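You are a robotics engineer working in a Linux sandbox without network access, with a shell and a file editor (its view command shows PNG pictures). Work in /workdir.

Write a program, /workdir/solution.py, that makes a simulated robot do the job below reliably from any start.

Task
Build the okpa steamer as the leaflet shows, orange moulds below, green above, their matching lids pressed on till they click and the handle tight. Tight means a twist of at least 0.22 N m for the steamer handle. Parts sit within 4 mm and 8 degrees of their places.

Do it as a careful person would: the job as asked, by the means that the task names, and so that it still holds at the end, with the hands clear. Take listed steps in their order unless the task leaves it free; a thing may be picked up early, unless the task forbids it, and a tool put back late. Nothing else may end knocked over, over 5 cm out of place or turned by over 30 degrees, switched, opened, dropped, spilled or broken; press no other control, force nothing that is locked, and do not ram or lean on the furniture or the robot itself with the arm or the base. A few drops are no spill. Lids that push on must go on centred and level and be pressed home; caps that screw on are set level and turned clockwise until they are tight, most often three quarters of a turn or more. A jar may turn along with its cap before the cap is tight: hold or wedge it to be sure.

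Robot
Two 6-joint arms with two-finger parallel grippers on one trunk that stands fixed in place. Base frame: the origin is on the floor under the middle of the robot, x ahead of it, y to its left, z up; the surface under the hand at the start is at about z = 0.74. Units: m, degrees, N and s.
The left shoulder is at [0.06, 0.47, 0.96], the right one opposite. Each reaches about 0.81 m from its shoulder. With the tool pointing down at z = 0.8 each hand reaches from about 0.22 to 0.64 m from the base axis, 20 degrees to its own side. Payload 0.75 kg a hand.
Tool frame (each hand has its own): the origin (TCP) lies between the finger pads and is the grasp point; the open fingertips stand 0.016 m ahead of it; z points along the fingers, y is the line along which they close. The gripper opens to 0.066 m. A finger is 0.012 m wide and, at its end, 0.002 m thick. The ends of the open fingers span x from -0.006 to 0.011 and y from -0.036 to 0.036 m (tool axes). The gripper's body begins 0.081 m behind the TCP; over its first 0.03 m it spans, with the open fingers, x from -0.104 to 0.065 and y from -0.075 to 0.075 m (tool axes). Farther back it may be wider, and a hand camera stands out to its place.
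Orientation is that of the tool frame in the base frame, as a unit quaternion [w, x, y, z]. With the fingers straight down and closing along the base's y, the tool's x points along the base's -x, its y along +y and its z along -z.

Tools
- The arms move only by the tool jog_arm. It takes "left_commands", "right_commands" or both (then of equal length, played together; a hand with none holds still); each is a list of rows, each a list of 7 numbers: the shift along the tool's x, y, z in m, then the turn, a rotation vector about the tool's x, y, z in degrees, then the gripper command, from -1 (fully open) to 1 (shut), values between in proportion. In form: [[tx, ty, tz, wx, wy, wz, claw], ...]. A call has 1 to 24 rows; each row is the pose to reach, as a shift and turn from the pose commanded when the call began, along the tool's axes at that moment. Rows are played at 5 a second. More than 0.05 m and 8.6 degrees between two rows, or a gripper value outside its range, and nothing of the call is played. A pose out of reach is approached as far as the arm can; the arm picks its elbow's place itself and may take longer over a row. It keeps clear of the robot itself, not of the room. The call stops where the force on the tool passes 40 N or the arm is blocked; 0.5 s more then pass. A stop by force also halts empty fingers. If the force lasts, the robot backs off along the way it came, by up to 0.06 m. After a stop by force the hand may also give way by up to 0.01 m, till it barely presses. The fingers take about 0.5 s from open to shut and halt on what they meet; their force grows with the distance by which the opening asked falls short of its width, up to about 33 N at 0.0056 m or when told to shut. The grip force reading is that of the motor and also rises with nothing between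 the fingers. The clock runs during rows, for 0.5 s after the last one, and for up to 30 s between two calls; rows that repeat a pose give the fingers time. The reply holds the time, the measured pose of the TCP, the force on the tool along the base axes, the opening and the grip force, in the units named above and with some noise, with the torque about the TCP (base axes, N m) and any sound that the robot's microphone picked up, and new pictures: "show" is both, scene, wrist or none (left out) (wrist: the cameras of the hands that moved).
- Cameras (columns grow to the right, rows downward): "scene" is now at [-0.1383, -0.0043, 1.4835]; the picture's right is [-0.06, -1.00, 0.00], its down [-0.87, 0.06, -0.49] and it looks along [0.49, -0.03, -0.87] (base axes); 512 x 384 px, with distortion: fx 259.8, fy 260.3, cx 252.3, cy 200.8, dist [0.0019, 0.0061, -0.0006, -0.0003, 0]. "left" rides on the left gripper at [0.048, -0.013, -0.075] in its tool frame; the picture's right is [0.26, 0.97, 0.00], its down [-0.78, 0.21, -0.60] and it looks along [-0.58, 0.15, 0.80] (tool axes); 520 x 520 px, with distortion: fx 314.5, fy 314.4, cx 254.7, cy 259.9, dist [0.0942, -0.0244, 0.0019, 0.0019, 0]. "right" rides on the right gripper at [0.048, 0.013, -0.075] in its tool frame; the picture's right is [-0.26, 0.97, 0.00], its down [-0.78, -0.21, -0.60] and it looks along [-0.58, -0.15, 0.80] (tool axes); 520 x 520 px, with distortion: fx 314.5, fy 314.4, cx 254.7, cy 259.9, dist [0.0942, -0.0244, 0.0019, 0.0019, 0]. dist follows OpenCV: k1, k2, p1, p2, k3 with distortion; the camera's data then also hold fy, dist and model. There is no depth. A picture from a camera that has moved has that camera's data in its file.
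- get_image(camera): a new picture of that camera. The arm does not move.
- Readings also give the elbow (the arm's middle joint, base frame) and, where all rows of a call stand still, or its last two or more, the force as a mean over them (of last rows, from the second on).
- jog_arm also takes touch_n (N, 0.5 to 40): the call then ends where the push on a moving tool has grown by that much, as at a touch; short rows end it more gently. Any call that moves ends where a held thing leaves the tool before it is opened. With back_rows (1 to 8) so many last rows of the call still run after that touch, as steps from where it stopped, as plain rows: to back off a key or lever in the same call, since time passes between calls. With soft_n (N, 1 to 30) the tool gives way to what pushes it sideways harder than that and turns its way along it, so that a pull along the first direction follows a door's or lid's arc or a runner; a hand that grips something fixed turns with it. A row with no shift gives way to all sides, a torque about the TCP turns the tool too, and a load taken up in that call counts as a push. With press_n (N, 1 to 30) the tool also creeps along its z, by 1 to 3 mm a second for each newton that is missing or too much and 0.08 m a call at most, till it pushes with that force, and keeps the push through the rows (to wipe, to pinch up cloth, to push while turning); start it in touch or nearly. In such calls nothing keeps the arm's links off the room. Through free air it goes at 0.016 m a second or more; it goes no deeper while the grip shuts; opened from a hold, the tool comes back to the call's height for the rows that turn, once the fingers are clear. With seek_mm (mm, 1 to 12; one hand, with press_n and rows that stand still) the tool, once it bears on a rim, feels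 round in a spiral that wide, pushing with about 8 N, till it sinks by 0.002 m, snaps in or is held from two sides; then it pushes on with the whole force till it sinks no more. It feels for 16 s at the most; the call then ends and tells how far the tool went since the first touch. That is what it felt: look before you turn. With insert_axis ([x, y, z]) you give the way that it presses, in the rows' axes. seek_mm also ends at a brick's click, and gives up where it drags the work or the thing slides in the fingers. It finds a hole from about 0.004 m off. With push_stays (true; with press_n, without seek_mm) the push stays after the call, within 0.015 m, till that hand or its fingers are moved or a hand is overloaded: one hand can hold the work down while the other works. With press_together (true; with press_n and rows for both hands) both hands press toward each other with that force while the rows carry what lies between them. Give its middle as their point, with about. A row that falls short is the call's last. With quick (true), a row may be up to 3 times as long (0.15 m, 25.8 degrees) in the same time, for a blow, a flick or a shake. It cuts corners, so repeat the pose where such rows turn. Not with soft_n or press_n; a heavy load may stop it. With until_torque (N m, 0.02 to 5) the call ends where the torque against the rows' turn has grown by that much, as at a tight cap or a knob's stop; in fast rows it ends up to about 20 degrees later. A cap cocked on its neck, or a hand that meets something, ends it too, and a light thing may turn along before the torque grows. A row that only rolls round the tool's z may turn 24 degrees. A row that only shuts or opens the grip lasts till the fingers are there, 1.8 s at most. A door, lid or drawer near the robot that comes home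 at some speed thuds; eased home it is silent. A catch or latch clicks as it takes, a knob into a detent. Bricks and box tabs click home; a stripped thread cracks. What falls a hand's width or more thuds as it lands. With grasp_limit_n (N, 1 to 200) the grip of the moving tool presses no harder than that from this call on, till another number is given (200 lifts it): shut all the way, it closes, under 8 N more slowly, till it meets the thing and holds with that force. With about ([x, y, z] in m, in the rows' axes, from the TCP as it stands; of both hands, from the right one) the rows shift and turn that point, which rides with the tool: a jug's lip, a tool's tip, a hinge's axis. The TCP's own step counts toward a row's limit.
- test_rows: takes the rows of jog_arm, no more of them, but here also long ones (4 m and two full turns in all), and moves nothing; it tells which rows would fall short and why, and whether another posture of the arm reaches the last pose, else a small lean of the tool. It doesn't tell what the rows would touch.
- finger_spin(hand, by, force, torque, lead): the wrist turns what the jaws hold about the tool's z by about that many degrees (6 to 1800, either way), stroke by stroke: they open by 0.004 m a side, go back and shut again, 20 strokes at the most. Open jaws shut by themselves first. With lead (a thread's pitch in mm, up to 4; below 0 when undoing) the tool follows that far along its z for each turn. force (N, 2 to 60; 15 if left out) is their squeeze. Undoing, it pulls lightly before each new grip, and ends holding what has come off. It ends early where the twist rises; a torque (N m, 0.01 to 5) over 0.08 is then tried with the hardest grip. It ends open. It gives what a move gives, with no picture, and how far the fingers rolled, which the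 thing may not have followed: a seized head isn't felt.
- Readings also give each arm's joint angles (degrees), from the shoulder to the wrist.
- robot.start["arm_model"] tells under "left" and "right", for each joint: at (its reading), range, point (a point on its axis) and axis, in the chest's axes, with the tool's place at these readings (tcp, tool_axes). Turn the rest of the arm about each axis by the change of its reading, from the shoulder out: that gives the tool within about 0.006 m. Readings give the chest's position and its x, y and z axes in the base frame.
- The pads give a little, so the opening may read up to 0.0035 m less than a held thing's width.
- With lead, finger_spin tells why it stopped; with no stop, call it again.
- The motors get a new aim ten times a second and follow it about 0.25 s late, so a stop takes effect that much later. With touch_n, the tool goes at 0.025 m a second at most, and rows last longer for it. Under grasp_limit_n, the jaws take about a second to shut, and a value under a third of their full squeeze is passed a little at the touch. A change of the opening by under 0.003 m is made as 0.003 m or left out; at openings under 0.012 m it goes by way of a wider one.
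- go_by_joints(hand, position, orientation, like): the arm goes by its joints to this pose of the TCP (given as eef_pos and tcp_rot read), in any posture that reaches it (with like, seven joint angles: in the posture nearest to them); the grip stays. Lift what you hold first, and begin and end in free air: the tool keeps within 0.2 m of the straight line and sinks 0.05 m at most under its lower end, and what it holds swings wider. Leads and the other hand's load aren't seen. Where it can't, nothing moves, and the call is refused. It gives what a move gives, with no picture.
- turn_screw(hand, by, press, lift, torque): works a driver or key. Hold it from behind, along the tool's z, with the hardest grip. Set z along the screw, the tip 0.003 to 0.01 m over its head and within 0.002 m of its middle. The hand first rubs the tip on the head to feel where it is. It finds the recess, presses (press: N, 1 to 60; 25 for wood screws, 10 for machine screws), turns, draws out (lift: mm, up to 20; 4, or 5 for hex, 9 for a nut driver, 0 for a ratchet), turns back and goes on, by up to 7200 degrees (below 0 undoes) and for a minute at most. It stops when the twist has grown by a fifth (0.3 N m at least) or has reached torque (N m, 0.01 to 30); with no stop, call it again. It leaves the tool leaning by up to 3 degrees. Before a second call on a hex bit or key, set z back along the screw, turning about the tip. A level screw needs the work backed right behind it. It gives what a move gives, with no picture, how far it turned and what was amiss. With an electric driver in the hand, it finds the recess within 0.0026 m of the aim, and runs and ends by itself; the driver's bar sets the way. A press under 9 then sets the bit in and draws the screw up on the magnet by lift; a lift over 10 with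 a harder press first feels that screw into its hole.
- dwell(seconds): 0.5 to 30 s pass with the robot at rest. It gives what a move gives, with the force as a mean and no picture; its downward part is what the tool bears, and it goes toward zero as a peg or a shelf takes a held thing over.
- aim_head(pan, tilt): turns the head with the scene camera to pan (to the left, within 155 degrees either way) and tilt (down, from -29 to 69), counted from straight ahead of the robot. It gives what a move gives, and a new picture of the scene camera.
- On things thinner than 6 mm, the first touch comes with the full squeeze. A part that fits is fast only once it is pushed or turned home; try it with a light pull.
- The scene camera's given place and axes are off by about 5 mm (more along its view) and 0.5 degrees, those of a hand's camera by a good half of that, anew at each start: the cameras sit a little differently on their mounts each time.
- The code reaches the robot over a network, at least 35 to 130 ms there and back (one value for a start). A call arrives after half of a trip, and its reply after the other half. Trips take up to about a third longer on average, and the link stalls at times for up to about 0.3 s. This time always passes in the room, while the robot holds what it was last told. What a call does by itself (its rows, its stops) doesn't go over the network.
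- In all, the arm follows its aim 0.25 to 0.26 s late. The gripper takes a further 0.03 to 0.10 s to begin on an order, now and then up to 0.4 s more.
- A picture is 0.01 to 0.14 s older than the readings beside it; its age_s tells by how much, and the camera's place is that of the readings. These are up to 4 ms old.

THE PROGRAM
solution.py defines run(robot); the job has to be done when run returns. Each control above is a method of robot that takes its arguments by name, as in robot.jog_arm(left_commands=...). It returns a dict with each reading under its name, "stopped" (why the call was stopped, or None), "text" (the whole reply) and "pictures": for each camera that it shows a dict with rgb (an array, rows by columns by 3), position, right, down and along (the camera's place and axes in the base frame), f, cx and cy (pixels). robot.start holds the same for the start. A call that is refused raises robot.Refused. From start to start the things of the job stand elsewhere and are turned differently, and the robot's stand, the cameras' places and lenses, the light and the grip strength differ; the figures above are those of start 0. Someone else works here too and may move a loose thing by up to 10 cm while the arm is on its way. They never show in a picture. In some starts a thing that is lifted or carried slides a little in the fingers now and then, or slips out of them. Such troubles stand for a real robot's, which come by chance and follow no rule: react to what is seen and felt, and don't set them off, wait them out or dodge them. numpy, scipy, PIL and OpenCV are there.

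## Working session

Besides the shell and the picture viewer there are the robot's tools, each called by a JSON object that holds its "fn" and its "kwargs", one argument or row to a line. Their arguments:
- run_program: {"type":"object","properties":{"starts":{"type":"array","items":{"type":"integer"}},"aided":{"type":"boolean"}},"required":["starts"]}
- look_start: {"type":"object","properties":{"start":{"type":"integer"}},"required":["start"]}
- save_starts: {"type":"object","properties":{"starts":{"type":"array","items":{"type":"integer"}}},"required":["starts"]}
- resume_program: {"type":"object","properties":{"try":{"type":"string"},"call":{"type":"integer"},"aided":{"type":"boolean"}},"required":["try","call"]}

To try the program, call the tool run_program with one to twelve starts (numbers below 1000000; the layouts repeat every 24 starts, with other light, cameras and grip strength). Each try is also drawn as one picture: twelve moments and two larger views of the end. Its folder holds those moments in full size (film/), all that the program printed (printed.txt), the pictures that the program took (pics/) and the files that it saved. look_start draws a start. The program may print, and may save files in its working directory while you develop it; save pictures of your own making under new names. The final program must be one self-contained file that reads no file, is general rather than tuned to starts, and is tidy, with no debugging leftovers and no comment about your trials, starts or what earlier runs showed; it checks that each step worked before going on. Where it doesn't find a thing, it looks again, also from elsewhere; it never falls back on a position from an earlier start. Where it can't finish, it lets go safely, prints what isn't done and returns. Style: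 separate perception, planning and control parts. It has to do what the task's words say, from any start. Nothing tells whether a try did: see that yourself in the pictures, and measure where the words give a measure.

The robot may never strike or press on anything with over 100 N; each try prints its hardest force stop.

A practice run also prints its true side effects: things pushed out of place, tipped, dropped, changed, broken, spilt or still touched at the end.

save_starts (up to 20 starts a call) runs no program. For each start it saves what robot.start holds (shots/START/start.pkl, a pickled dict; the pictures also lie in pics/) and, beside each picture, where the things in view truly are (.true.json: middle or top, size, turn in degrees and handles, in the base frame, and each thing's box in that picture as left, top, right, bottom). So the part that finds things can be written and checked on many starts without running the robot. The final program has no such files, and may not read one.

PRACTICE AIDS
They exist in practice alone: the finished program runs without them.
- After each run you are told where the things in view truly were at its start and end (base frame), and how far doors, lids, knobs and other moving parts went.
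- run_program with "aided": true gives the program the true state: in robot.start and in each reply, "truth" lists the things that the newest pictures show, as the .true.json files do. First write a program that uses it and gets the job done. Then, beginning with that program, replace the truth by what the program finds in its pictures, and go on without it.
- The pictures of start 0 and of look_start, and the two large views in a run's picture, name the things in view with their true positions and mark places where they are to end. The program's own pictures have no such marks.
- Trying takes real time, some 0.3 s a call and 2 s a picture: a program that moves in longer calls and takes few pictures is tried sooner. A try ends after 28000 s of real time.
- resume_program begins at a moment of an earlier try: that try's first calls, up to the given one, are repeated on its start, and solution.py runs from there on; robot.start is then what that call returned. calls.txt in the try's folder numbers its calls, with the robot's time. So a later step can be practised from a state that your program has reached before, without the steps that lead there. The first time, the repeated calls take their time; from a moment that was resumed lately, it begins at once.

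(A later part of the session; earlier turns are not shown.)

```bash
cd /workdir; cat src/10_geometry.py
```

```text
"""Build the okpa steamer with two arms.

The file has five sections: geometry and models, perception, planning, control, and the job itself.
Lengths are in metres and angles in radians, except in the tables of part sizes (millimetres).
A pose is a 4 x 4 matrix.  A part's own frame has its origin in the middle of its bottom and z up its axis.
"""
import re

import cv2
import numpy as np
from scipy.spatial.transform import Rotation

# ======================================================================================================
# Geometry and models
# ======================================================================================================

MM = 1e-3
DEG = np.pi / 180
UP = np.array([0.0, 0.0, 1.0])
TABLE = 0.74
BOARD = 0.009
SIDES = ("left", "right")


def norm(v):
    return float(np.linalg.norm(v))


def unit(v):
    return v / np.maximum(np.linalg.norm(v, axis=-1, keepdims=True), 1e-12)


def wrap(angle, period=2 * np.pi):
    return (angle + period / 2) % period - period / 2


def skew(v):
    return np.array([[0, -v[2], v[1]], [v[2], 0, -v[0]], [-v[1], v[0], 0.0]])


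def rot(vector):
    return cv2.Rodrigues(np.array(vector, float))[0]


def rotvec(R):
    return Rotation.from_matrix(R).as_rotvec()


def rot_y(a):
    c, s = np.cos(a), np.sin(a)
    return np.array([[c, 0, s], [0, 1.0, 0], [-s, 0, c]])


def rot_z(a):
    c, s = np.cos(a), np.sin(a)
    return np.array([[c, -s, 0], [s, c, 0], [0, 0, 1.0]])


def rot_between(a, b):
    """The smallest rotation that takes direction a to direction b."""
    axis = np.cross(a, b)
    angle = np.arctan2(norm(axis), a @ b)
    return rot(angle * unit(axis if norm(axis) > 1e-9 else np.cross(a, [0.6, 0.8, 0.1])))


def pose(R=np.eye(3), p=(0, 0, 0)):
    T = np.eye(4)
    T[:3, :3], T[:3, 3] = R, p
    return T


def inverse(T):
    return pose(T[:3, :3].T, -T[:3, :3].T @ T[:3, 3])


def carry(T, points):
    return points @ T[:3, :3].T + T[:3, 3]


def nudge(T, step, turn=(0, 0, 0)):
    """T shifted, and turned about its own origin, both along the outer axes."""
    return pose(rot(turn) @ T[:3, :3], T[:3, 3] + step)


def difference(A, B):
    """The shift and turn that nudge B into A."""
    return np.r_[A[:3, 3] - B[:3, 3], rotvec(A[:3, :3] @ B[:3, :3].T)]


def blend(A, B, share):
    d = difference(B, A) * share
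    return nudge(A, d[:3], d[3:])


def tilt_of(T):
    return float(np.arccos(np.clip(T[2, 2], -1, 1)))


def yaw_of(T):
    return float(np.arctan2(T[1, 0] - T[0, 1], T[0, 0] + T[1, 1]))


def spread(shift, turn):
    """A covariance for a pose from the deviations of its position and its orientation."""
    return np.diag(np.r_[np.ones(3) * shift, np.ones(3) * turn] ** 2)


def turned(covariance, R):
    B = np.kron(np.eye(2), R)
    return B @ covariance @ B.T


def leaning(yaw, lean):
    """A tool that points down, leaning its fingers out toward yaw, and closes along the level."""
    return rot_z(yaw) @ rot_y(-lean) @ np.diag([-1.0, 1.0, -1.0])


# ---- The arms ----------------------------------------------------------------------------------------

SHOULDER = {"left": np.array([0.06, 0.47, 0.96]), "right": np.array([0.06, -0.47, 0.96])}
UPPER_ARM = np.array([0.06, 0.0, 0.3])
UPPER_LENGTH, UPPER_BEND = np.hypot(0.06, 0.3), np.arctan2(0.06, 0.3)
FOREARM, HAND = 0.3, 0.2
JOINT_LOW = np.array([-170, -60, 28, -165, 6, -171]) * DEG
JOINT_HIGH = np.array([170, 67, 156, 165, 122, 171]) * DEG


def forward(side, q):
    """The tool's pose at the joint angles q, and each joint's axis and a point on it."""
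    R0 = rot_z(q[0])
    R1 = R0 @ rot_y(q[1])
    R2 = R1 @ rot_y(q[2])
    R3 = R2 @ rot_z(q[3])
    R5 = R3 @ rot_y(q[4]) @ rot_z(q[5])
    shoulder = SHOULDER[side]
    elbow = shoulder + R1 @ UPPER_ARM
    wrist = elbow + FOREARM * R2[:, 2]
    axes = np.array([UP, R0[:, 1], R0[:, 1], R2[:, 2], R3[:, 1], R5[:, 2]])
    return pose(R5, wrist + HAND * R5[:, 2]), axes, np.array([shoulder, shoulder, elbow, wrist, wrist, wrist])


def jacobian(side, q, point):
    """How each joint shifts and turns a point that rides with the tool."""
    _, axes, points = forward(side, q)
    return np.vstack([np.cross(axes, point - points).T, axes.T])


def backward(side, T):
    """The joint angles, elbow up, that put the tool at T; None beyond the reach."""
    v = T[:3, 3] - HAND * T[:3, 2] - SHOULDER[side]
    c = (v @ v - UPPER_LENGTH ** 2 - FOREARM ** 2) / (2 * UPPER_LENGTH * FOREARM)
    if abs(c) > 1:
        return None
    bend = np.arccos(c)
    q0 = np.arctan2(v[1], v[0])
    q1 = np.arctan2(np.hypot(v[0], v[1]), v[2]) - UPPER_BEND
    q1 -= np.arctan2(FOREARM * np.sin(bend), UPPER_LENGTH + FOREARM * c)
    q2 = bend + UPPER_BEND
    M = (rot_z(q0) @ rot_y(q1 + q2)).T @ T[:3, :3]
    return np.array([q0, q1, q2, np.arctan2(M[1, 2], M[0, 2]), np.arccos(np.clip(M[2, 2], -1, 1)),
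                     np.arctan2(M[2, 1], -M[2, 0])])


def read_joints(side, reply):
    """Joint angles from a reply, refined by its finer reading of the tool's pose."""
    q = np.array(reply[side + "_joint angles"])[[0, 1, 3, 4, 5, 6]] * DEG
    if side == "left":
        q *= [-1, 1, 1, -1, 1, -1]
    w, x, y, z = reply[side + "_tcp_rot"]
    read = pose(Rotation.from_quat([x, y, z, w]).as_matrix(), reply[side + "_eef_pos"])
    weight = np.array([10, 10, 10, 1, 1, 1.0])
    A = np.vstack([jacobian(side, q, read[:3, 3]) * weight[:, None], np.eye(6)])
    b = np.r_[difference(read, forward(side, q)[0]) * weight, np.zeros(6)]
    return q + np.linalg.lstsq(A, b, rcond=None)[0]


# ---- The gripper -------------------------------------------------------------------------------------

FULL_OPENING = 0.066
CAMERA_MOUNT = {"left": pose(rot(np.array([-31.11, -24.0, 72.5]) * DEG), (0.0482, -0.0128, -0.0746)),
                "right": pose(rot(np.array([-25.64, -33.38, 100.87]) * DEG), (0.0482, 0.0128, -0.0746))}
# Blocks between two rectangles (z, x from, x to, y from, y to); a finger's y counts from its pad.
FINGER = ((16, -1.33, 8.66, 0.04, 1.69), (-45, -22.96, 20.77, 5.94, 28.53))
KNUCKLE = ((-38, -21, 26, 1, 27), (-78, -21, 26, 1, 27))


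def block(near, far, side=1, gap=0.0):
    corners = [(x, side * (y + gap / MM / 2), z) for z, x0, x1, y0, y1 in (near, far)
               for x, y in ((x0, y0), (x1, y0), (x1, y1), (x0, y1))]
    return np.array(corners) * MM


def finger_blocks(opening):
    return [block(*shape, side, opening) for shape in (FINGER, KNUCKLE) for side in (1, -1)]


# ---- The parts ---------------------------------------------------------------------------------------

class Shape:
    """A turned part.  Of its outline (radius, height), some corners show as rings and some walls as limbs."""

    def __init__(self, outline, rings, walls, holes=()):
        self.outline = np.array(outline, float) * MM
        self.rings, self.walls = rings, walls
        self.holes = np.array(holes).reshape(-1, 2) * MM
        self.radius, self.height = self.outline.max(axis=0)
        self.middle = UP * self.height / 2
        self.size = np.hypot(self.radius, self.height / 2)
        (r0, h0), (r1, h1) = self.outline[:-1].T, self.outline[1:].T
        h1 = np.where(h1 == h0, h0 + 1e-5, h1)
        self.slope = (r1 - r0) / (h1 - h0)
        self.base, self.low, self.high = r0 - self.slope * h0, np.minimum(h0, h1), np.maximum(h0, h1)

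    def depth(self, eye, rays):
        """How far each ray from the eye goes till it meets the part."""
        start, rise = self.base + self.slope * eye[2], self.slope * rays[:, 2:]
        a = (rays[:, :2] ** 2).sum(axis=1, keepdims=True) - rise ** 2
        b = rays[:, :2] @ eye[:2, None] - start * rise
        square = b * b - a * (eye[:2] @ eye[:2] - start ** 2)
        root = np.sqrt(np.maximum(square, 0))
        t = np.stack([-b - root, -b + root]) / np.where(a == 0, 1e-12, a)
        h = eye[2] + t * rays[:, 2:]
        hit = (square > 0) & (t > 0) & (h >= self.low) & (h <= self.high)
        for x, y in self.holes:
            hit &= np.hypot(eye[0] + t * rays[:, :1] - x, eye[1] + t * rays[:, 1:2] - y) > HOLE_RADIUS
        return np.where(hit, t, np.inf).min(axis=(0, 2))

    def contour(self, eye, step):
        """Points on the edges that the eye sees, their tangents, and on which side (if any) the part ends."""
        circles = [(0, 0, *self.outline[i]) for i in self.rings]
        circles += [(x, y, HOLE_RADIUS, PLATE) for x, y in self.holes]
        points, tangents = [], []
        for x, y, r, h in circles:
            a = np.linspace(0, 2 * np.pi, int(np.clip(2 * np.pi * r / step, 6, 110)), endpoint=False)
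            points.append(np.column_stack([x + r * np.cos(a), y + r * np.sin(a), h + 0 * a]))
            tangents.append(np.column_stack([-np.sin(a), np.cos(a), 0 * a]))
        for i in self.walls:
            cosine = (self.base[i] + self.slope[i] * eye[2]) / max(np.hypot(*eye[:2]), 1e-9)
            count = int(np.clip(round((self.high[i] - self.low[i]) / step), 1, 30))
            h = self.low[i] + (np.arange(count) + 0.5) / count * (self.high[i] - self.low[i])
            r = self.base[i] + self.slope[i] * h
            for sign in (1, -1) if abs(cosine) < 1 else ():
                a = np.arctan2(eye[1], eye[0]) + sign * np.arccos(cosine)
                points.append(np.column_stack([r * np.cos(a), r * np.sin(a), h]))
                tangents.append(np.tile([self.slope[i] * np.cos(a), self.slope[i] * np.sin(a), 1], (count, 1)))
        points, tangents = np.vstack(points), unit(np.vstack(tangents))
        sight = points - eye
        aside = 0.2 * MM * unit(np.cross(sight, tangents))
        beyond = self.depth(eye, unit(np.vstack([sight + aside, sight - aside]))).reshape(2, -1)
        seen = beyond.max(axis=0) > np.linalg.norm(sight, axis=1) - 1.2 * MM
        outward = np.isinf(beyond[0]) * 1.0 - np.isinf(beyond[1])
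        return points[seen], tangents[seen], outward[seen]


class Fingers:
    """The two fingers as a shape that can be fitted to a picture."""

    def __init__(self, opening):
        self.blocks = finger_blocks(opening)[:2]
        self.middle = np.zeros(3)

    def contour(self, eye, step):
        points, tangents, outward = [], [], []
        for corners in self.blocks:
            sight = (corners - eye) @ rot_between(UP, unit(corners.mean(axis=0) - eye))
            hull = cv2.convexHull((sight[:, :2] / sight[:, 2:]).astype(np.float32), returnPoints=False)[:, 0]
            for a, b in np.sort([hull, np.roll(hull, 1)], axis=0).T:
                if a < 4:
                    share = np.linspace(0.3, 0.7, 3) if b < 4 else np.linspace(0.03, 0.7, 20)
                    edge = corners[b] - corners[a]
                    side = np.cross(corners[a] - eye, edge) @ (corners[a] - corners.mean(axis=0))
                    points += list(corners[a] + share[:, None] * edge)
                    tangents += [unit(edge)] * len(share)
                    outward += [np.sign(side)] * len(share)
        return np.array(points), np.array(tangents), np.array(outward)


HOLE_RADIUS, HOLE_CIRCLE, PLATE = 0.0257, 0.06, 0.0016
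FOOT = Shape([(0, 150), (3, 150), (3.75, 149), (3.75, 132), (4.9, 128.5), (4.9, 32), (13, 32), (13, 5.6),
              (88, 3.6), (88, 0), (0, 0)], rings=[1, 6, 7, 8], walls=[2, 4, 6])
TIER = Shape([(5.35, 0), (5.35, 25), (13, 25), (13, 1.6), (95, 1.6), (95, 0), (5.35, 0)], rings=[1, 2, 3, 4],
             walls=[2], holes=[rot_z(k * 120 * DEG)[:2, 0] * HOLE_CIRCLE / MM for k in range(3)])
MOULD = Shape([(0, 3), (18.8, 3), (24.2, 23.9), (24.2, 48), (27.05, 48), (27.05, 22.9), (28.5, 22.9),
               (28.5, 21.9), (23.5, 21.9), (21.3, 0), (0, 0)], rings=[3, 4, 6, 7, 9], walls=[4, 8])
LID = Shape([(0, 24), (8, 24), (9, 23), (8, 11), (28, 9.8), (28, 6.8), (24, 6.8), (20, 0), (0, 0)],
            rings=[2, 3, 4, 5, 7], walls=[2, 6])
SPACER = Shape([(5.3, 0), (5.3, 50), (11, 50), (11, 0), (5.3, 0)], rings=[0, 1, 2, 3], walls=[2])
HANDLE = Shape([(0, 65), (13, 65), (17, 61), (17, 49), (10, 45), (10, 30), (11, 15), (10, 0), (0, 0)],
               rings=[1, 2, 3, 7], walls=[1, 2, 4, 5, 6])

# Each kind of part: its shape, the tint that sets it off from its background, and how many there are.
KINDS = {"foot": (FOOT, None, 1), "tier": (TIER, None, 2),
         "orange mould": (MOULD, "orange", 3), "green mould": (MOULD, "green", 3),
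         "orange lid": (LID, "orange", 3), "green lid": (LID, "green", 3),
         "handle": (HANDLE, "dark", 1), "spacer": (SPACER, None, 1)}


def spun_like(shape, T, like):
    """T turned about its own axis, as far as the shape looks the same, to lie nearest to like."""
    angle = yaw_of(inverse(T) @ like)
    if len(shape.holes):
        angle -= wrap(angle, 120 * DEG)
    return T @ pose(rot_z(angle))
```

```bash
cd /workdir; cat src/20_vision.py
```

```text
# ======================================================================================================
# Perception
# ======================================================================================================

def sample(image, u):
    u = u.astype(np.float32)
    return cv2.remap(image, u[..., 0], u[..., 1], cv2.INTER_LINEAR, borderMode=cv2.BORDER_REPLICATE)


def gradients(image):
    return cv2.Sobel(image, -1, 1, 0, scale=1 / 8), cv2.Sobel(image, -1, 0, 1, scale=1 / 8)


class View:
    """One picture with its lens.  It finds and fits shapes; poses are in the camera's frame."""

    def __init__(self, picture):
        self.rgb = cv2.GaussianBlur(picture["rgb"].astype(np.float32), (0, 0), 0.6)
        self.focal = np.array([picture["f"], picture.get("fy", picture["f"])])
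        self.centre = np.array([picture["cx"], picture["cy"]])
        self.lens = picture.get("dist", np.zeros(5))
        self.free = np.zeros(self.rgb.shape[:2], np.uint8)
        self.free[3:-3, 3:-3] = 1
        red, green, blue = cv2.split(np.log(self.rgb + 14))
        self.tints = {"orange": red - green, "green": green - (2 * red + blue) / 3,
                      "dark": -0.5 * np.maximum(red, green)}
        self.fields = {}

    def project(self, P):
        k1, k2, p1, p2, k3 = self.lens
        x, y = np.clip(P[..., :2] / np.maximum(P[..., 2:], 1e-4), -1.5, 1.5).T
        r = np.minimum(x * x + y * y, 2.0)
        gain = 1 + r * (k1 + r * (k2 + r * k3))
        bent = [x * gain + 2 * p1 * x * y + p2 * (r + 2 * x * x), y * gain + p1 * (r + 2 * y * y) + 2 * p2 * x * y]
        return np.array(bent).T * self.focal + self.centre

    def ray(self, pixel):
        flat = (pixel - self.centre) / self.focal
        for _ in range(5):
            flat = flat + (pixel - self.project(np.r_[flat, 1])) / self.focal
        return unit(np.r_[flat, 1])

    def shows(self, u):
        x, y = np.clip(np.round(u), 0, np.array(self.free.shape[::-1]) - 1).astype(int).T
        return self.free[y, x] > 0

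    def hide(self, corners, margin=3):
        """Leave out what lies behind the convex body with these corners."""
        share = np.linspace(0, 1, 12)[:, None, None, None]
        P = (corners[:, None] * share + corners[None] * (1 - share)).reshape(-1, 3)
        P = P[(np.abs(P[:, :2]).max(axis=1) < 1.5 * P[:, 2])]
        if len(P):
            hull = cv2.convexHull(np.round(self.project(P)).astype(np.int32))
            cv2.fillConvexPoly(self.free, hull, 0)
            cv2.polylines(self.free, [hull], True, 0, 2 * margin)

    def outline(self, shape, T, others=(), pixels=5.0):
        """The shape's edge points that should show, with their pixels, normals and outward sides."""
        step = pixels * norm(carry(T, shape.middle)) / self.focal[0]
        X, tangents, outward = shape.contour(inverse(T)[:3, 3], step)
        P = carry(T, X)
        u = self.project(P)
        along = unit(self.project(P + 1e-4 * tangents @ T[:3, :3].T) - u)
        keep = (P[:, 2] > 0.02) & self.shows(u)
        for other, place in others:
            middle = carry(place, other.middle)
            near = keep & (np.linalg.norm(np.cross(unit(P), middle), axis=1) < other.size)
            if near.any():
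                behind = other.depth(inverse(place)[:3, 3], unit(P[near]) @ place[:3, :3])
                keep[near] = behind > np.linalg.norm(P[near], axis=1) - 2 * MM
        return X[keep], u[keep], (along[:, ::-1] * [-1, 1])[keep], outward[keep], keep.mean()

    def field(self, tint, blur):
        """Per pixel: the doubled direction of its edge, and the way in which the tint falls off."""
        if (tint, blur) not in self.fields:
            gx, gy = gradients(cv2.GaussianBlur(self.rgb, (0, 0), 0.5 * blur))
            doubled = np.dstack([(gx * gx - gy * gy).sum(axis=2), 2 * (gx * gy).sum(axis=2)])
            doubled /= np.linalg.norm(doubled, axis=2, keepdims=True) + 45 / blur ** 2
            falling = np.zeros_like(doubled)
            if tint:
                falling = -np.dstack(gradients(cv2.GaussianBlur(self.tints[tint], (0, 0), 0.5 * blur + 0.3)))
                falling /= np.linalg.norm(falling, axis=2, keepdims=True) + 0.05 / blur
            field = np.dstack([doubled, falling]) * self.free[..., None]
            self.fields[tint, blur] = cv2.GaussianBlur(field.astype(np.float32), (0, 0), 0.6 * blur)
        return self.fields[tint, blur]

    def slide(self, shape, tint, T, reach, others=()):
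        """Slide the outline over the picture by up to reach pixels: the best score and the pose there."""
        middle = carry(T, shape.middle)
        size = self.focal[0] * getattr(shape, "size", 0.1) / norm(middle)
        blur = 1 if size < 30 else 2 if size < 70 else 3
        X, u, n, outward, _ = self.outline(shape, T, others, max(2.5, size / 9))
        if len(u) < 8:
            return 0.0, T
        weights = np.column_stack([n[:, 0] ** 2 - n[:, 1] ** 2, 2 * n[:, 0] * n[:, 1], n * outward[:, None]])
        if tint:
            weights[:, :2] *= 0.25
        steps = np.arange(-(reach // blur), reach // blur + 1) * blur
        grid = np.stack(np.meshgrid(steps, steps), axis=-1).reshape(-1, 2)
        values = cv2.remap(self.field(tint, blur), (u[:, None] + grid).astype(np.float32), None, cv2.INTER_LINEAR)
        score = np.einsum("igc,ic->g", values, weights.astype(np.float32))
        score /= np.abs(outward).sum() + 0.25 * len(u) + 3 if tint else len(u) + 3
        best = score.argmax()
        centre = u.mean(axis=0)
        return score[best], pose(rot_between(self.ray(centre), self.ray(centre + grid[best]))) @ T

    def edges(self, tint, u, n, outward, reach):
        """For each outline point, how far along its normal the likeliest edge lies, and how clear it is."""
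        s = np.arange(-reach - 1.5, reach + 1.51, 0.5)
        line = u[:, None] + s[:, None] * n[:, None]
        lines = np.concatenate([line + k * (n[:, ::-1] * [-1, 1])[:, None] for k in (-1.5, 0, 1.5)])
        colour = sample(self.rgb, lines).reshape(3, len(u), -1, 3).mean(axis=0)
        change = np.linalg.norm(colour[:, 3:-1] - colour[:, 1:-3], axis=2)
        before, peak, after = change[:, :-2], change[:, 1:-1], change[:, 2:]
        clear = np.where((peak >= before) & (peak > after), np.clip((peak - 2) / 10, 0, 1), 0)
        if tint:
            level = sample(self.tints[tint], lines).reshape(3, len(u), -1).mean(axis=0)
            fall = (level[:, :-6] - level[:, 6:]) * outward[:, None]
            clear *= np.where(outward[:, None] != 0, np.clip(fall / 0.12, 0, 1), 1)
        merit = clear * np.minimum(peak, 40) ** 0.35 * np.exp(-(s[3:-3] / reach) ** 2)
        i, j = np.arange(len(u)), merit.argmax(axis=1)
        a, b, c = before[i, j], peak[i, j], after[i, j]
        offset = s[3:-3][j] + 0.25 * (a - c) / np.minimum(a - 2 * b + c, -1e-6)
        return np.where(clear[i, j] > 0, offset, 0), clear[i, j]

    def fit(self, shape, tint, T, doubt, reaches, others=()):
        """Pull the outline onto the picture's edges, from T and within doubt (a covariance)."""
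        first, prior = T, np.linalg.inv(doubt)
        size = self.focal[0] * getattr(shape, "size", 0.1) / norm(carry(T, shape.middle))
        for reach in reaches:
            X, u, n, outward, share = self.outline(shape, T, others, np.clip(size / 12, 2, 5))
            if len(u) < 10:
                return None
            offset, clear = self.edges(tint, u, n, outward, reach)
            found = u + offset[:, None] * n
            for scale in (0.45 * reach, 0.3 * reach, 0.25 * reach):
                P = carry(T, X)
                miss = ((found - self.project(P)) * n).sum(axis=1)
                G = np.column_stack([n, -(n * P[:, :2]).sum(axis=1) / P[:, 2]]) * self.focal[0] / P[:, 2:]
                J = np.hstack([G, np.cross(P - T[:3, 3], G)])
                weight = clear / (1 + (miss / scale) ** 2) / max(scale, 0.8) ** 2
                information, pull = J.T @ (J * weight[:, None]), J.T @ (weight * miss)
                step = np.linalg.solve(information + prior, pull + prior @ difference(first, T))
                T = nudge(T, step[:3], step[3:])
        match = np.minimum(2 * clear, 1) * np.exp(-(miss / (0.8 + size / 250)) ** 2)
        if tint:
            match = np.repeat(match, 1 + (outward != 0))
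        covariance = np.linalg.inv(information + np.linalg.inv(spread(0.04, 30 * DEG)))
        return Fit(T, covariance @ (pull - information @ step), covariance, match.mean(), len(u), share)

    def locate(self, shape, tint, T, doubt, others=()):
        """The best fit of a shape that is expected at T, trying as many poses as the doubt calls for."""
        distance = norm(carry(T, shape.middle))
        shift = np.sqrt(np.linalg.eigvalsh(doubt[:3, :3])[-1])
        reach = int(np.clip(3 * shift * self.focal[0] / distance + 8, 0, 75))
        own = np.sqrt(np.diag(turned(doubt, T[:3, :3].T))[3:])
        turns = [np.zeros(3)]
        if own[:2].max() > 7 * DEG:
            turns += [rot_z(k * 60 * DEG)[0] * 17 * DEG for k in range(6)]
        if len(shape.holes) and own[2] > 4 * DEG:
            turns = [UP * k * 10 * DEG for k in range(-5, 7) if abs(k * 10 * DEG) < 3 * own[2]]
        about = pose(p=shape.middle)
        starts = [self.slide(shape, tint, T @ about @ pose(rot(turn)) @ inverse(about), reach, others)
                  for turn in turns]
        starts = [start for _, start in sorted(starts, key=lambda s: -s[0])[:4]] + [T]
        doubt = 3 * doubt + spread(2 * MM, 2 * DEG)
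        wide = np.clip(self.focal[0] * shape.size / distance / 8, 3, 9)
        fits = [self.fit(shape, tint, start, doubt, (wide, 0.7 * wide, 0.4 * wide + 1, 2.5, 2), others)
                for start in starts]
        return max(filter(None, fits), key=lambda fit: fit.quality * fit.count ** 0.2, default=None)


class Fit:
    """A fitted pose, with the share of the outline that matched (quality) and the share that showed.

    T plus remainder is what the picture alone says, and covariance is how sure that is.
    """

    def __init__(self, T, remainder, covariance, quality, count, share):
        self.T, self.remainder, self.covariance = T, remainder, covariance
        self.quality, self.count, self.share = quality, count, share

    def measurement(self, shape, camera, expected):
        """The difference from the expected pose and its covariance, in the frame that camera is given in."""
        distance = norm(self.T[:3, 3])
        sight = np.r_[self.T[:3, 3], 0, 0, 0]
        floor = spread(0.2 * MM + 0.002 * distance, 0.4 * DEG) + np.outer(sight, sight) * 0.006 ** 2
        seen = spun_like(shape, camera @ nudge(self.T, self.remainder[:3], self.remainder[3:]), expected)
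        return difference(seen, expected), turned(2 * self.covariance + floor, camera[:3, :3])


def measure_mount(side, reply):
    """Where the hand's camera truly sits, from where the open fingers show in its picture."""
    view, fingers = View(reply["pictures"][side]), Fingers(reply[side + "_grip_width"])
    nominal = inverse(CAMERA_MOUNT[side])
    fits = [view.fit(fingers, "dark", nudge(nominal, np.array([x, y, 0]) * 3 * MM), spread(5 * MM, 0.15 * DEG),
                     (30, 20, 12, 6, 3, 2)) for x, y in ((0, 0), (1, 1), (1, -1), (-1, 1), (-1, -1))]
    best = max(filter(None, fits), key=lambda fit: fit.quality)
    return inverse(best.T), best.quality
```

```bash
cd /workdir; cat src/30_world.py src/40_planning.py
```

```text
def resting_poses(shape, fallen=False):
    """How a shape may rest about the origin of a level top: as it was laid out, or else after a fall."""
    def lying(height, slope, count):
        return [pose(rot_z(2 * np.pi * k / count), UP * height) @ pose(rot_y(np.pi / 2 - slope * DEG))
                @ pose(p=-shape.middle) for k in range(count)]

    if shape is TIER:
        return [pose(rot_z(k * 15 * DEG)) for k in range(8)]
    if shape is HANDLE:
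        return [pose()] if fallen else lying(0.014, 7, 14)
    if not fallen or shape is FOOT:
        return [pose()]
    if shape is SPACER:
        return lying(shape.radius, 0, 16)[:8]
    if shape is MOULD:
        return lying(0.028, 0, 10) + [pose(rot_y(np.pi), UP * shape.height)]
    return lying(0.015, -55, 8)


def scan(view, camera, kind, fallen=False):
    """All the places on the table where this kind of part seems to be: (score, pose), best first."""
    shape, tint, _ = KINDS[kind]
    back, level, spacing = inverse(camera), TABLE + BOARD / 2, 0.07
    rests, found = resting_poses(shape, fallen), []
    lowest = 0.12 + np.median(view.tints[tint]) if tint else 0
    for x in np.arange(0.25, 0.76, spacing):
        for y in np.arange(-0.70, 0.71, spacing):
            middle = carry(back, np.array([x, y, level + 0.015]))
            u, reach = view.project(middle), int(0.62 * spacing * view.focal[0] / norm(middle))
            column, row = np.maximum(u - reach, 0).astype(int)
            window = np.s_[row:max(int(u[1]) + reach, 0), column:max(int(u[0]) + reach, 0)]
            tinted = view.free[window] > 0
            if tint:
                tinted &= view.tints[tint][window] > lowest
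            if not 0.05 < middle[2] or reach > 90 or not tinted.any():
                continue
            tries = [(*view.slide(shape, tint, back @ pose(p=(x, y, level)) @ rest, reach), rest) for rest in rests]
            score, T, rest = max(tries, key=lambda t: t[0])
            sight = carry(camera @ T, shape.middle) - camera[:3, 3]
            offset = carry(rest, shape.middle)
            place = camera[:3, 3] + sight * (level + offset[2] - camera[2, 3]) / sight[2] - offset
            if score > 0.12 and 0.2 < place[0] < 0.78:
                found.append((score, pose(p=place) @ rest))
    best = []
    for score, T in sorted(found, key=lambda f: -f[0]):
        if len(best) < 8 and all(gap(shape, T, shape, other) > shape.radius for _, other in best):
            best.append((score, T))
    rated = []
    for score, T in best:
        doubt = turned(resting_doubt(shape, T), back[:3, :3])
        score, slid = view.slide(shape, tint, back @ T, 4)
        fit = view.fit(shape, tint, slid, doubt, (4, 3, 2, 2))
        if fit and fit.share > 0.5:
            rated.append(((score + fit.quality) / 2, camera @ fit.T))
    return sorted(rated, key=lambda f: -f[0])


def gap(shape, T, other, place):
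    """The level distance between the middles of two parts."""
    return norm((carry(T, shape.middle) - carry(place, other.middle))[:2])


def resting_doubt(shape, T):
    """How sure the pose of a part is that has only just been spotted on the table."""
    if shape is FOOT:
        return spread((0.012, 0.012, 0.002), (0.15 * DEG, 0.15 * DEG, 1 * DEG))
    if shape is TIER:
        return spread((0.012, 0.012, 0.003), (1.5 * DEG, 1.5 * DEG, 6 * DEG))
    if shape is SPACER and tilt_of(T) < 45 * DEG:
        return spread((0.012, 0.012, 0.005), 2 * DEG)
    return spread((0.012, 0.012, 0.005), 11 * DEG)


class Part:
    """A part of the steamer.  T is None as long as it is not known where the part is."""

    def __init__(self, kind, index):
        self.kind, self.index = kind, index
        self.shape, self.tint, _ = KINDS[kind]
        self.T = None
        self.confirmed = False
        self.held = False
        self.built = False

    @property
    def middle(self):
        return carry(self.T, self.shape.middle)


class Mounting:
    """How an arm differs from its readings: joint offsets, the seat of its base, the seat of its camera."""

    def __init__(self, side, index):
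        self.side, self.index = side, index
        self.offsets, self.base, self.camera = np.zeros(6), pose(p=SHOULDER[side]), CAMERA_MOUNT[side]
        self.frame = pose()

    def correct(self, change):
        self.offsets = self.offsets + change[:6]
        self.base = nudge(self.base, change[6:9], change[9:12])
        self.camera = nudge(self.camera, change[12:15], change[15:])
        self.frame = self.base @ pose(p=-SHOULDER[self.side])

    def tool(self, q):
        return self.frame @ forward(self.side, q + self.offsets)[0]

    def joints(self, T):
        """The readings at which the tool truly is at T; None where the arm cannot go."""
        q = backward(self.side, inverse(self.frame) @ T)
        if q is not None:
            q = q - self.offsets
            if np.all(q > JOINT_LOW) and np.all(q < JOINT_HIGH):
                return q
        return None

    def sensitivity(self, q, point):
        """How a point that rides with the camera moves with each of the eighteen errors."""
        tool = self.tool(q)
        eye = (tool @ self.camera)[:3, 3]

        def about(centre):
            return np.block([[np.eye(3), -skew(point - centre)], [np.zeros((3, 3)), np.eye(3)]])

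        return np.hstack([jacobian(self.side, q + self.offsets, point), about(self.base[:3, 3]),
                          about(eye) @ np.kron(np.eye(2), tool[:3, :3])])


class World:
    """The poses of the parts and the errors of both arms, kept together in one Kalman filter."""

    FIRST_DOUBT = np.r_[np.array([1.2, 0.7, 0.7, 2.5, 2.5, 2.5]) * DEG, [3 * MM] * 3, [0.4 * DEG] * 3,
                        [0.4 * MM] * 3, [0.15 * DEG] * 3]
    GOOD_FIT = 0.55

    def __init__(self):
        self.mountings = {side: Mounting(side, np.arange(18) + 18 * k) for k, side in enumerate(SIDES)}
        kinds = [kind for kind, (_, _, count) in KINDS.items() for _ in range(count)]
        self.parts = [Part(kind, np.arange(6) + 36 + 6 * k) for k, kind in enumerate(kinds)]
        self.foot = self.parts[0]
        self.P = np.diag(np.r_[self.FIRST_DOUBT, self.FIRST_DOUBT, np.ones(6 * len(kinds))] ** 2)

    def lying_about(self):
        return [part for part in self.parts if part.T is not None and not part.held]

    def put(self, part, T, doubt):
        """Start a part's estimate afresh."""
        part.T = T
        self.P[part.index, :] = self.P[:, part.index] = 0
        self.P[np.ix_(part.index, part.index)] = doubt

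    def loosen(self, part, doubt):
        self.P[np.ix_(part.index, part.index)] += doubt

    def forget(self, part):
        part.T, part.confirmed, part.held = None, False, False

    def relation(self, mounting, q, part):
        """The filter's measurement matrix for a part as this arm's camera sees it."""
        H = np.zeros((6, len(self.P)))
        H[:, part.index] = np.eye(6)
        H[:, mounting.index] = -mounting.sensitivity(q, part.T[:3, 3])
        return H

    def update(self, H, miss, noise):
        gain = np.linalg.solve(H @ self.P @ H.T + noise, H @ self.P).T
        change = gain @ miss
        self.P -= gain @ H @ self.P
        self.P = (self.P + self.P.T) / 2
        for mounting in self.mountings.values():
            mounting.correct(change[mounting.index])
        for part in self.lying_about():
            part.T = nudge(part.T, *change[part.index].reshape(2, 3))

    def hand_view(self, side, reply):
        view = View(reply["pictures"][side])
        for corners in finger_blocks(reply[side + "_grip_width"]):
            view.hide(carry(inverse(self.mountings[side].camera), corners))
        return view

    def in_the_way(self, camera, part):
        back = inverse(camera)
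        return [(other.shape, back @ other.T) for other in self.lying_about() if other is not part]

    def observe(self, side, q, view, parts, covers=()):
        """Fit these parts in a hand camera's picture.  Tells of each that should show whether it did."""
        mounting, shown = self.mountings[side], {}
        self.P[mounting.index, mounting.index] += (0.015 * self.FIRST_DOUBT) ** 2
        for part in parts:
            camera = mounting.tool(q) @ mounting.camera
            expected = inverse(camera) @ part.T
            middle = carry(expected, part.shape.middle)
            if norm(middle) > 0.55 or np.abs(middle[:2]).max() > 0.85 * middle[2] + part.shape.size:
                continue
            others = self.in_the_way(camera, part) + list(covers)
            *_, outward, share = view.outline(part.shape, expected, others)
            if share < (0.2 if part.confirmed else 0.45) or len(outward) < 15:
                continue
            H = self.relation(mounting, q, part)
            doubt = H @ self.P @ H.T
            fit = view.locate(part.shape, part.tint, expected, turned(doubt, camera[:3, :3].T), others)
            if fit is None or fit.quality < self.GOOD_FIT or fit.share < 0.6 * share:
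                if share > 0.5:
                    shown[part] = False
                continue
            miss, noise = fit.measurement(part.shape, camera, part.T)
            if miss @ np.linalg.solve(doubt + noise, miss) > 30:
                if share < 0.4 or fit.quality < self.GOOD_FIT + 0.1:
                    continue
                self.loosen(part, 4 * np.diag(miss ** 2))
            self.update(H, miss, noise)
            shown[part] = part.confirmed = True
        return shown

    def spot(self, view, camera, lowest, fallen=False):
        """Search a whole picture for the parts whose place is not known."""
        kinds = {part.kind for part in self.parts if part.T is None}
        found = [(score, kind, T) for kind in sorted(kinds) for score, T in scan(view, camera, kind, fallen)]
        for score, kind, T in sorted(found, key=lambda f: -f[0]):
            shape = KINDS[kind][0]
            wanted = [part for part in self.parts if part.kind == kind and part.T is None]
            apart = all(gap(shape, T, other.shape, other.T) > 0.75 * (shape.radius + other.shape.radius)
                        for other in self.lying_about())
            if wanted and apart and score > lowest:
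                self.put(wanted[0], T, resting_doubt(shape, T))


def stated_camera(picture):
    U, _, V = np.linalg.svd(np.column_stack([picture["right"], picture["down"], picture["along"]]))
    return pose(U @ V, picture["position"])


# ======================================================================================================
# Planning
# ======================================================================================================

HAND_BLOCKS = [block((-77, -19, 19, -78, 78), (-102, -19, 19, -78, 78)),  # the fingers' rail
               block((-100, -32, 32, -42, 42), (-230, -36, 36, -46, 46)),  # motor and wrist
               block((-88, -105, -20, -23, 23), (-135, -105, -20, -23, 23))]  # the block on its back
CAMERA_BLOCK = ((-67, 30, 66, 0, 26), (-100, 20, 66, 0, 26))
FACES = np.array([[0, 1, 2], [4, 5, 6], [0, 1, 4], [1, 2, 5], [2, 3, 6], [3, 0, 7]])
PAD = np.array([0.0035, 0.0, 0.010])


def surface_points(shape, spacing=0.008):
    points = []
    for a, b in zip(shape.outline[:-1], shape.outline[1:]):
        for r, h in np.linspace(a, b, int(norm(b - a) / spacing) + 1, endpoint=False):
            angles = np.linspace(0, 2 * np.pi, int(2 * np.pi * r / max(spacing, r / 6)) + 4, endpoint=False)
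            points.append(np.column_stack([r * np.cos(angles), r * np.sin(angles), h + 0 * angles]))
    points = np.vstack(points)
    return points[np.unique(np.round(points / (0.5 * spacing)), axis=0, return_index=True)[1]]


SURFACES = {shape: surface_points(shape) for shape, _, _ in KINDS.values()}


class Room:
    """Tells how near a hand, and what it holds, comes to the table and to the parts."""

    def __init__(self, world, side, opening, without=(), load=None):
        self.points = np.vstack([carry(part.T, SURFACES[part.shape]) for part in world.lying_about()
                                 if part not in without] + [np.zeros((1, 3))])
        blocks = np.array(finger_blocks(opening) + HAND_BLOCKS + [block(*CAMERA_BLOCK, 1 if side == "right" else -1)])
        a, b, c = blocks[:, FACES].transpose(2, 0, 1, 3)
        normals = unit(np.cross(b - a, c - a))
        normals *= np.sign((normals * (a - blocks.mean(axis=1, keepdims=True))).sum(axis=2, keepdims=True))
        self.normals, self.levels = normals.reshape(-1, 3), (normals * a).sum(axis=2).ravel()
        self.corners, self.load = blocks.reshape(-1, 3), load

    def clearance(self, T, floor=TABLE + BOARD):
        nearest = min(carry(T, self.corners)[:, 2].min() - floor, 0.05)
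        local = carry(inverse(T), self.points)
        close = local[(np.abs(local - [-0.02, 0, -0.105]) < [0.125, 0.115, 0.16]).all(axis=1)]
        if len(close):
            outside = (close @ self.normals.T - self.levels).reshape(len(close), -1, len(FACES))
            nearest = min(nearest, outside.max(axis=2).min())
        if self.load:
            shape, grip = self.load
            x, y, z = (carry(inverse(grip), local) - shape.middle).T
            outside = np.maximum(np.hypot(x, y) - shape.radius, np.abs(z) - shape.height / 2)
            nearest = min(nearest, outside.min(), carry(T @ grip, SURFACES[shape])[:, 2].min() - floor)
        return nearest


def backed(T, distance):
    return T @ pose(p=-UP * distance)


def raised(T, height):
    return nudge(T, UP * height)


def joint_path(start, end, share=1.0):
    """Steps in joint space that suit the arm's speed and the limits on a row."""
    turn = np.abs(end - start)
    count = int(max(turn.max() / (4.6 * DEG), turn[:3].sum() / (3.6 * DEG), turn.sum() / (9 * DEG)) / share) + 1
    return list(np.linspace(start, end, count + 1)[1:])


def straight_path(mounting, start, end, step):
    d = difference(end, start)
    count = int(max(norm(d[:3]) / step, norm(d[3:]) / (300 * DEG * step), 0)) + 1
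    path = [mounting.joints(blend(start, end, (k + 1) / count)) for k in range(count)]
    return None if any(q is None for q in path) else path


def route(mounting, room, start, end):
    """The lowest way between two postures that keeps clear of everything, else the clearest one."""
    ends = [mounting.tool(q) for q in (start, end)]
    slack = [room.clearance(T) - 3 * MM for T in ends]

    def over(q, T, height):
        inward = unit((SHOULDER[mounting.side] - T[:3, 3]) * [1, 1, 0])
        lifted = (mounting.joints(nudge(T, UP * max(height - T[2, 3], 0) + inward * pull))
                  for pull in (0, 0.02, 0.05, 0.1))
        return next((found for found in lifted if found is not None), q)

    def shortfall(q):
        T = mounting.tool(q)
        wanted = min(0.022, *(s + 0.15 * norm((T - end)[:3, 3]) for s, end in zip(slack, ends)))
        return wanted - room.clearance(T)

    options = []
    for height in TABLE + np.array([0, 0.09, 0.12, 0.15, 0.18, 0.21, 0.24, 0.28, 0.33]):
        stops = [start, over(start, ends[0], height), over(end, ends[1], height), end]
        legs = [(a, b) for a, b in zip(stops, stops[1:]) if np.abs(a - b).max() > 1e-6] or [(start, end)]
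        worst = max(shortfall(q) for a, b in legs for q in joint_path(a, b, 0.5))
        options.append((worst, [joint_path(a, b) for a, b in legs]))
        if worst <= 0:
            break
    return min(options, key=lambda option: option[0])[1]


def strain(q):
    """How awkward a posture is: stretched out, with a straight wrist, or twisted."""
    if q is None:
        return np.inf
    q = q / DEG
    return ((max(60 - q[2], 0) / 20) ** 2 + (max(22 - q[4], 0) / 10) ** 2
            + (q[3] / 90) ** 2 + (q[5] / 150) ** 2 + (max(q[2] - 145, 0) / 8) ** 2)


def viewpoint(mounting, room, point, distance, yaw, lean):
    """A posture from which the hand's camera sees the point just below the fingertips."""
    sight = mounting.camera[:3, :3] @ unit(np.array([0, -0.3, 1]))
    options = []
    for turn in np.arange(-60, 61, 15) * DEG:
        for tip in np.arange(-30, 46, 10) * DEG:
            R = leaning(yaw + turn, lean + tip)
            T = pose(R, point - R @ (mounting.camera[:3, 3] + sight * distance))
            q = mounting.joints(T)
            options.append((0.3 * strain(q) + (turn / 0.5) ** 2 + (tip / 0.35) ** 2, T, q))
    for cost, T, q in sorted(options, key=lambda option: option[0]):
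        if q is not None and room.clearance(T) > 0.03:
            return q
    return None


def bearing(side, point):
    """The yaw from an arm's shoulder to a point."""
    x, y, _ = point - SHOULDER[side]
    return np.arctan2(y, x)
```

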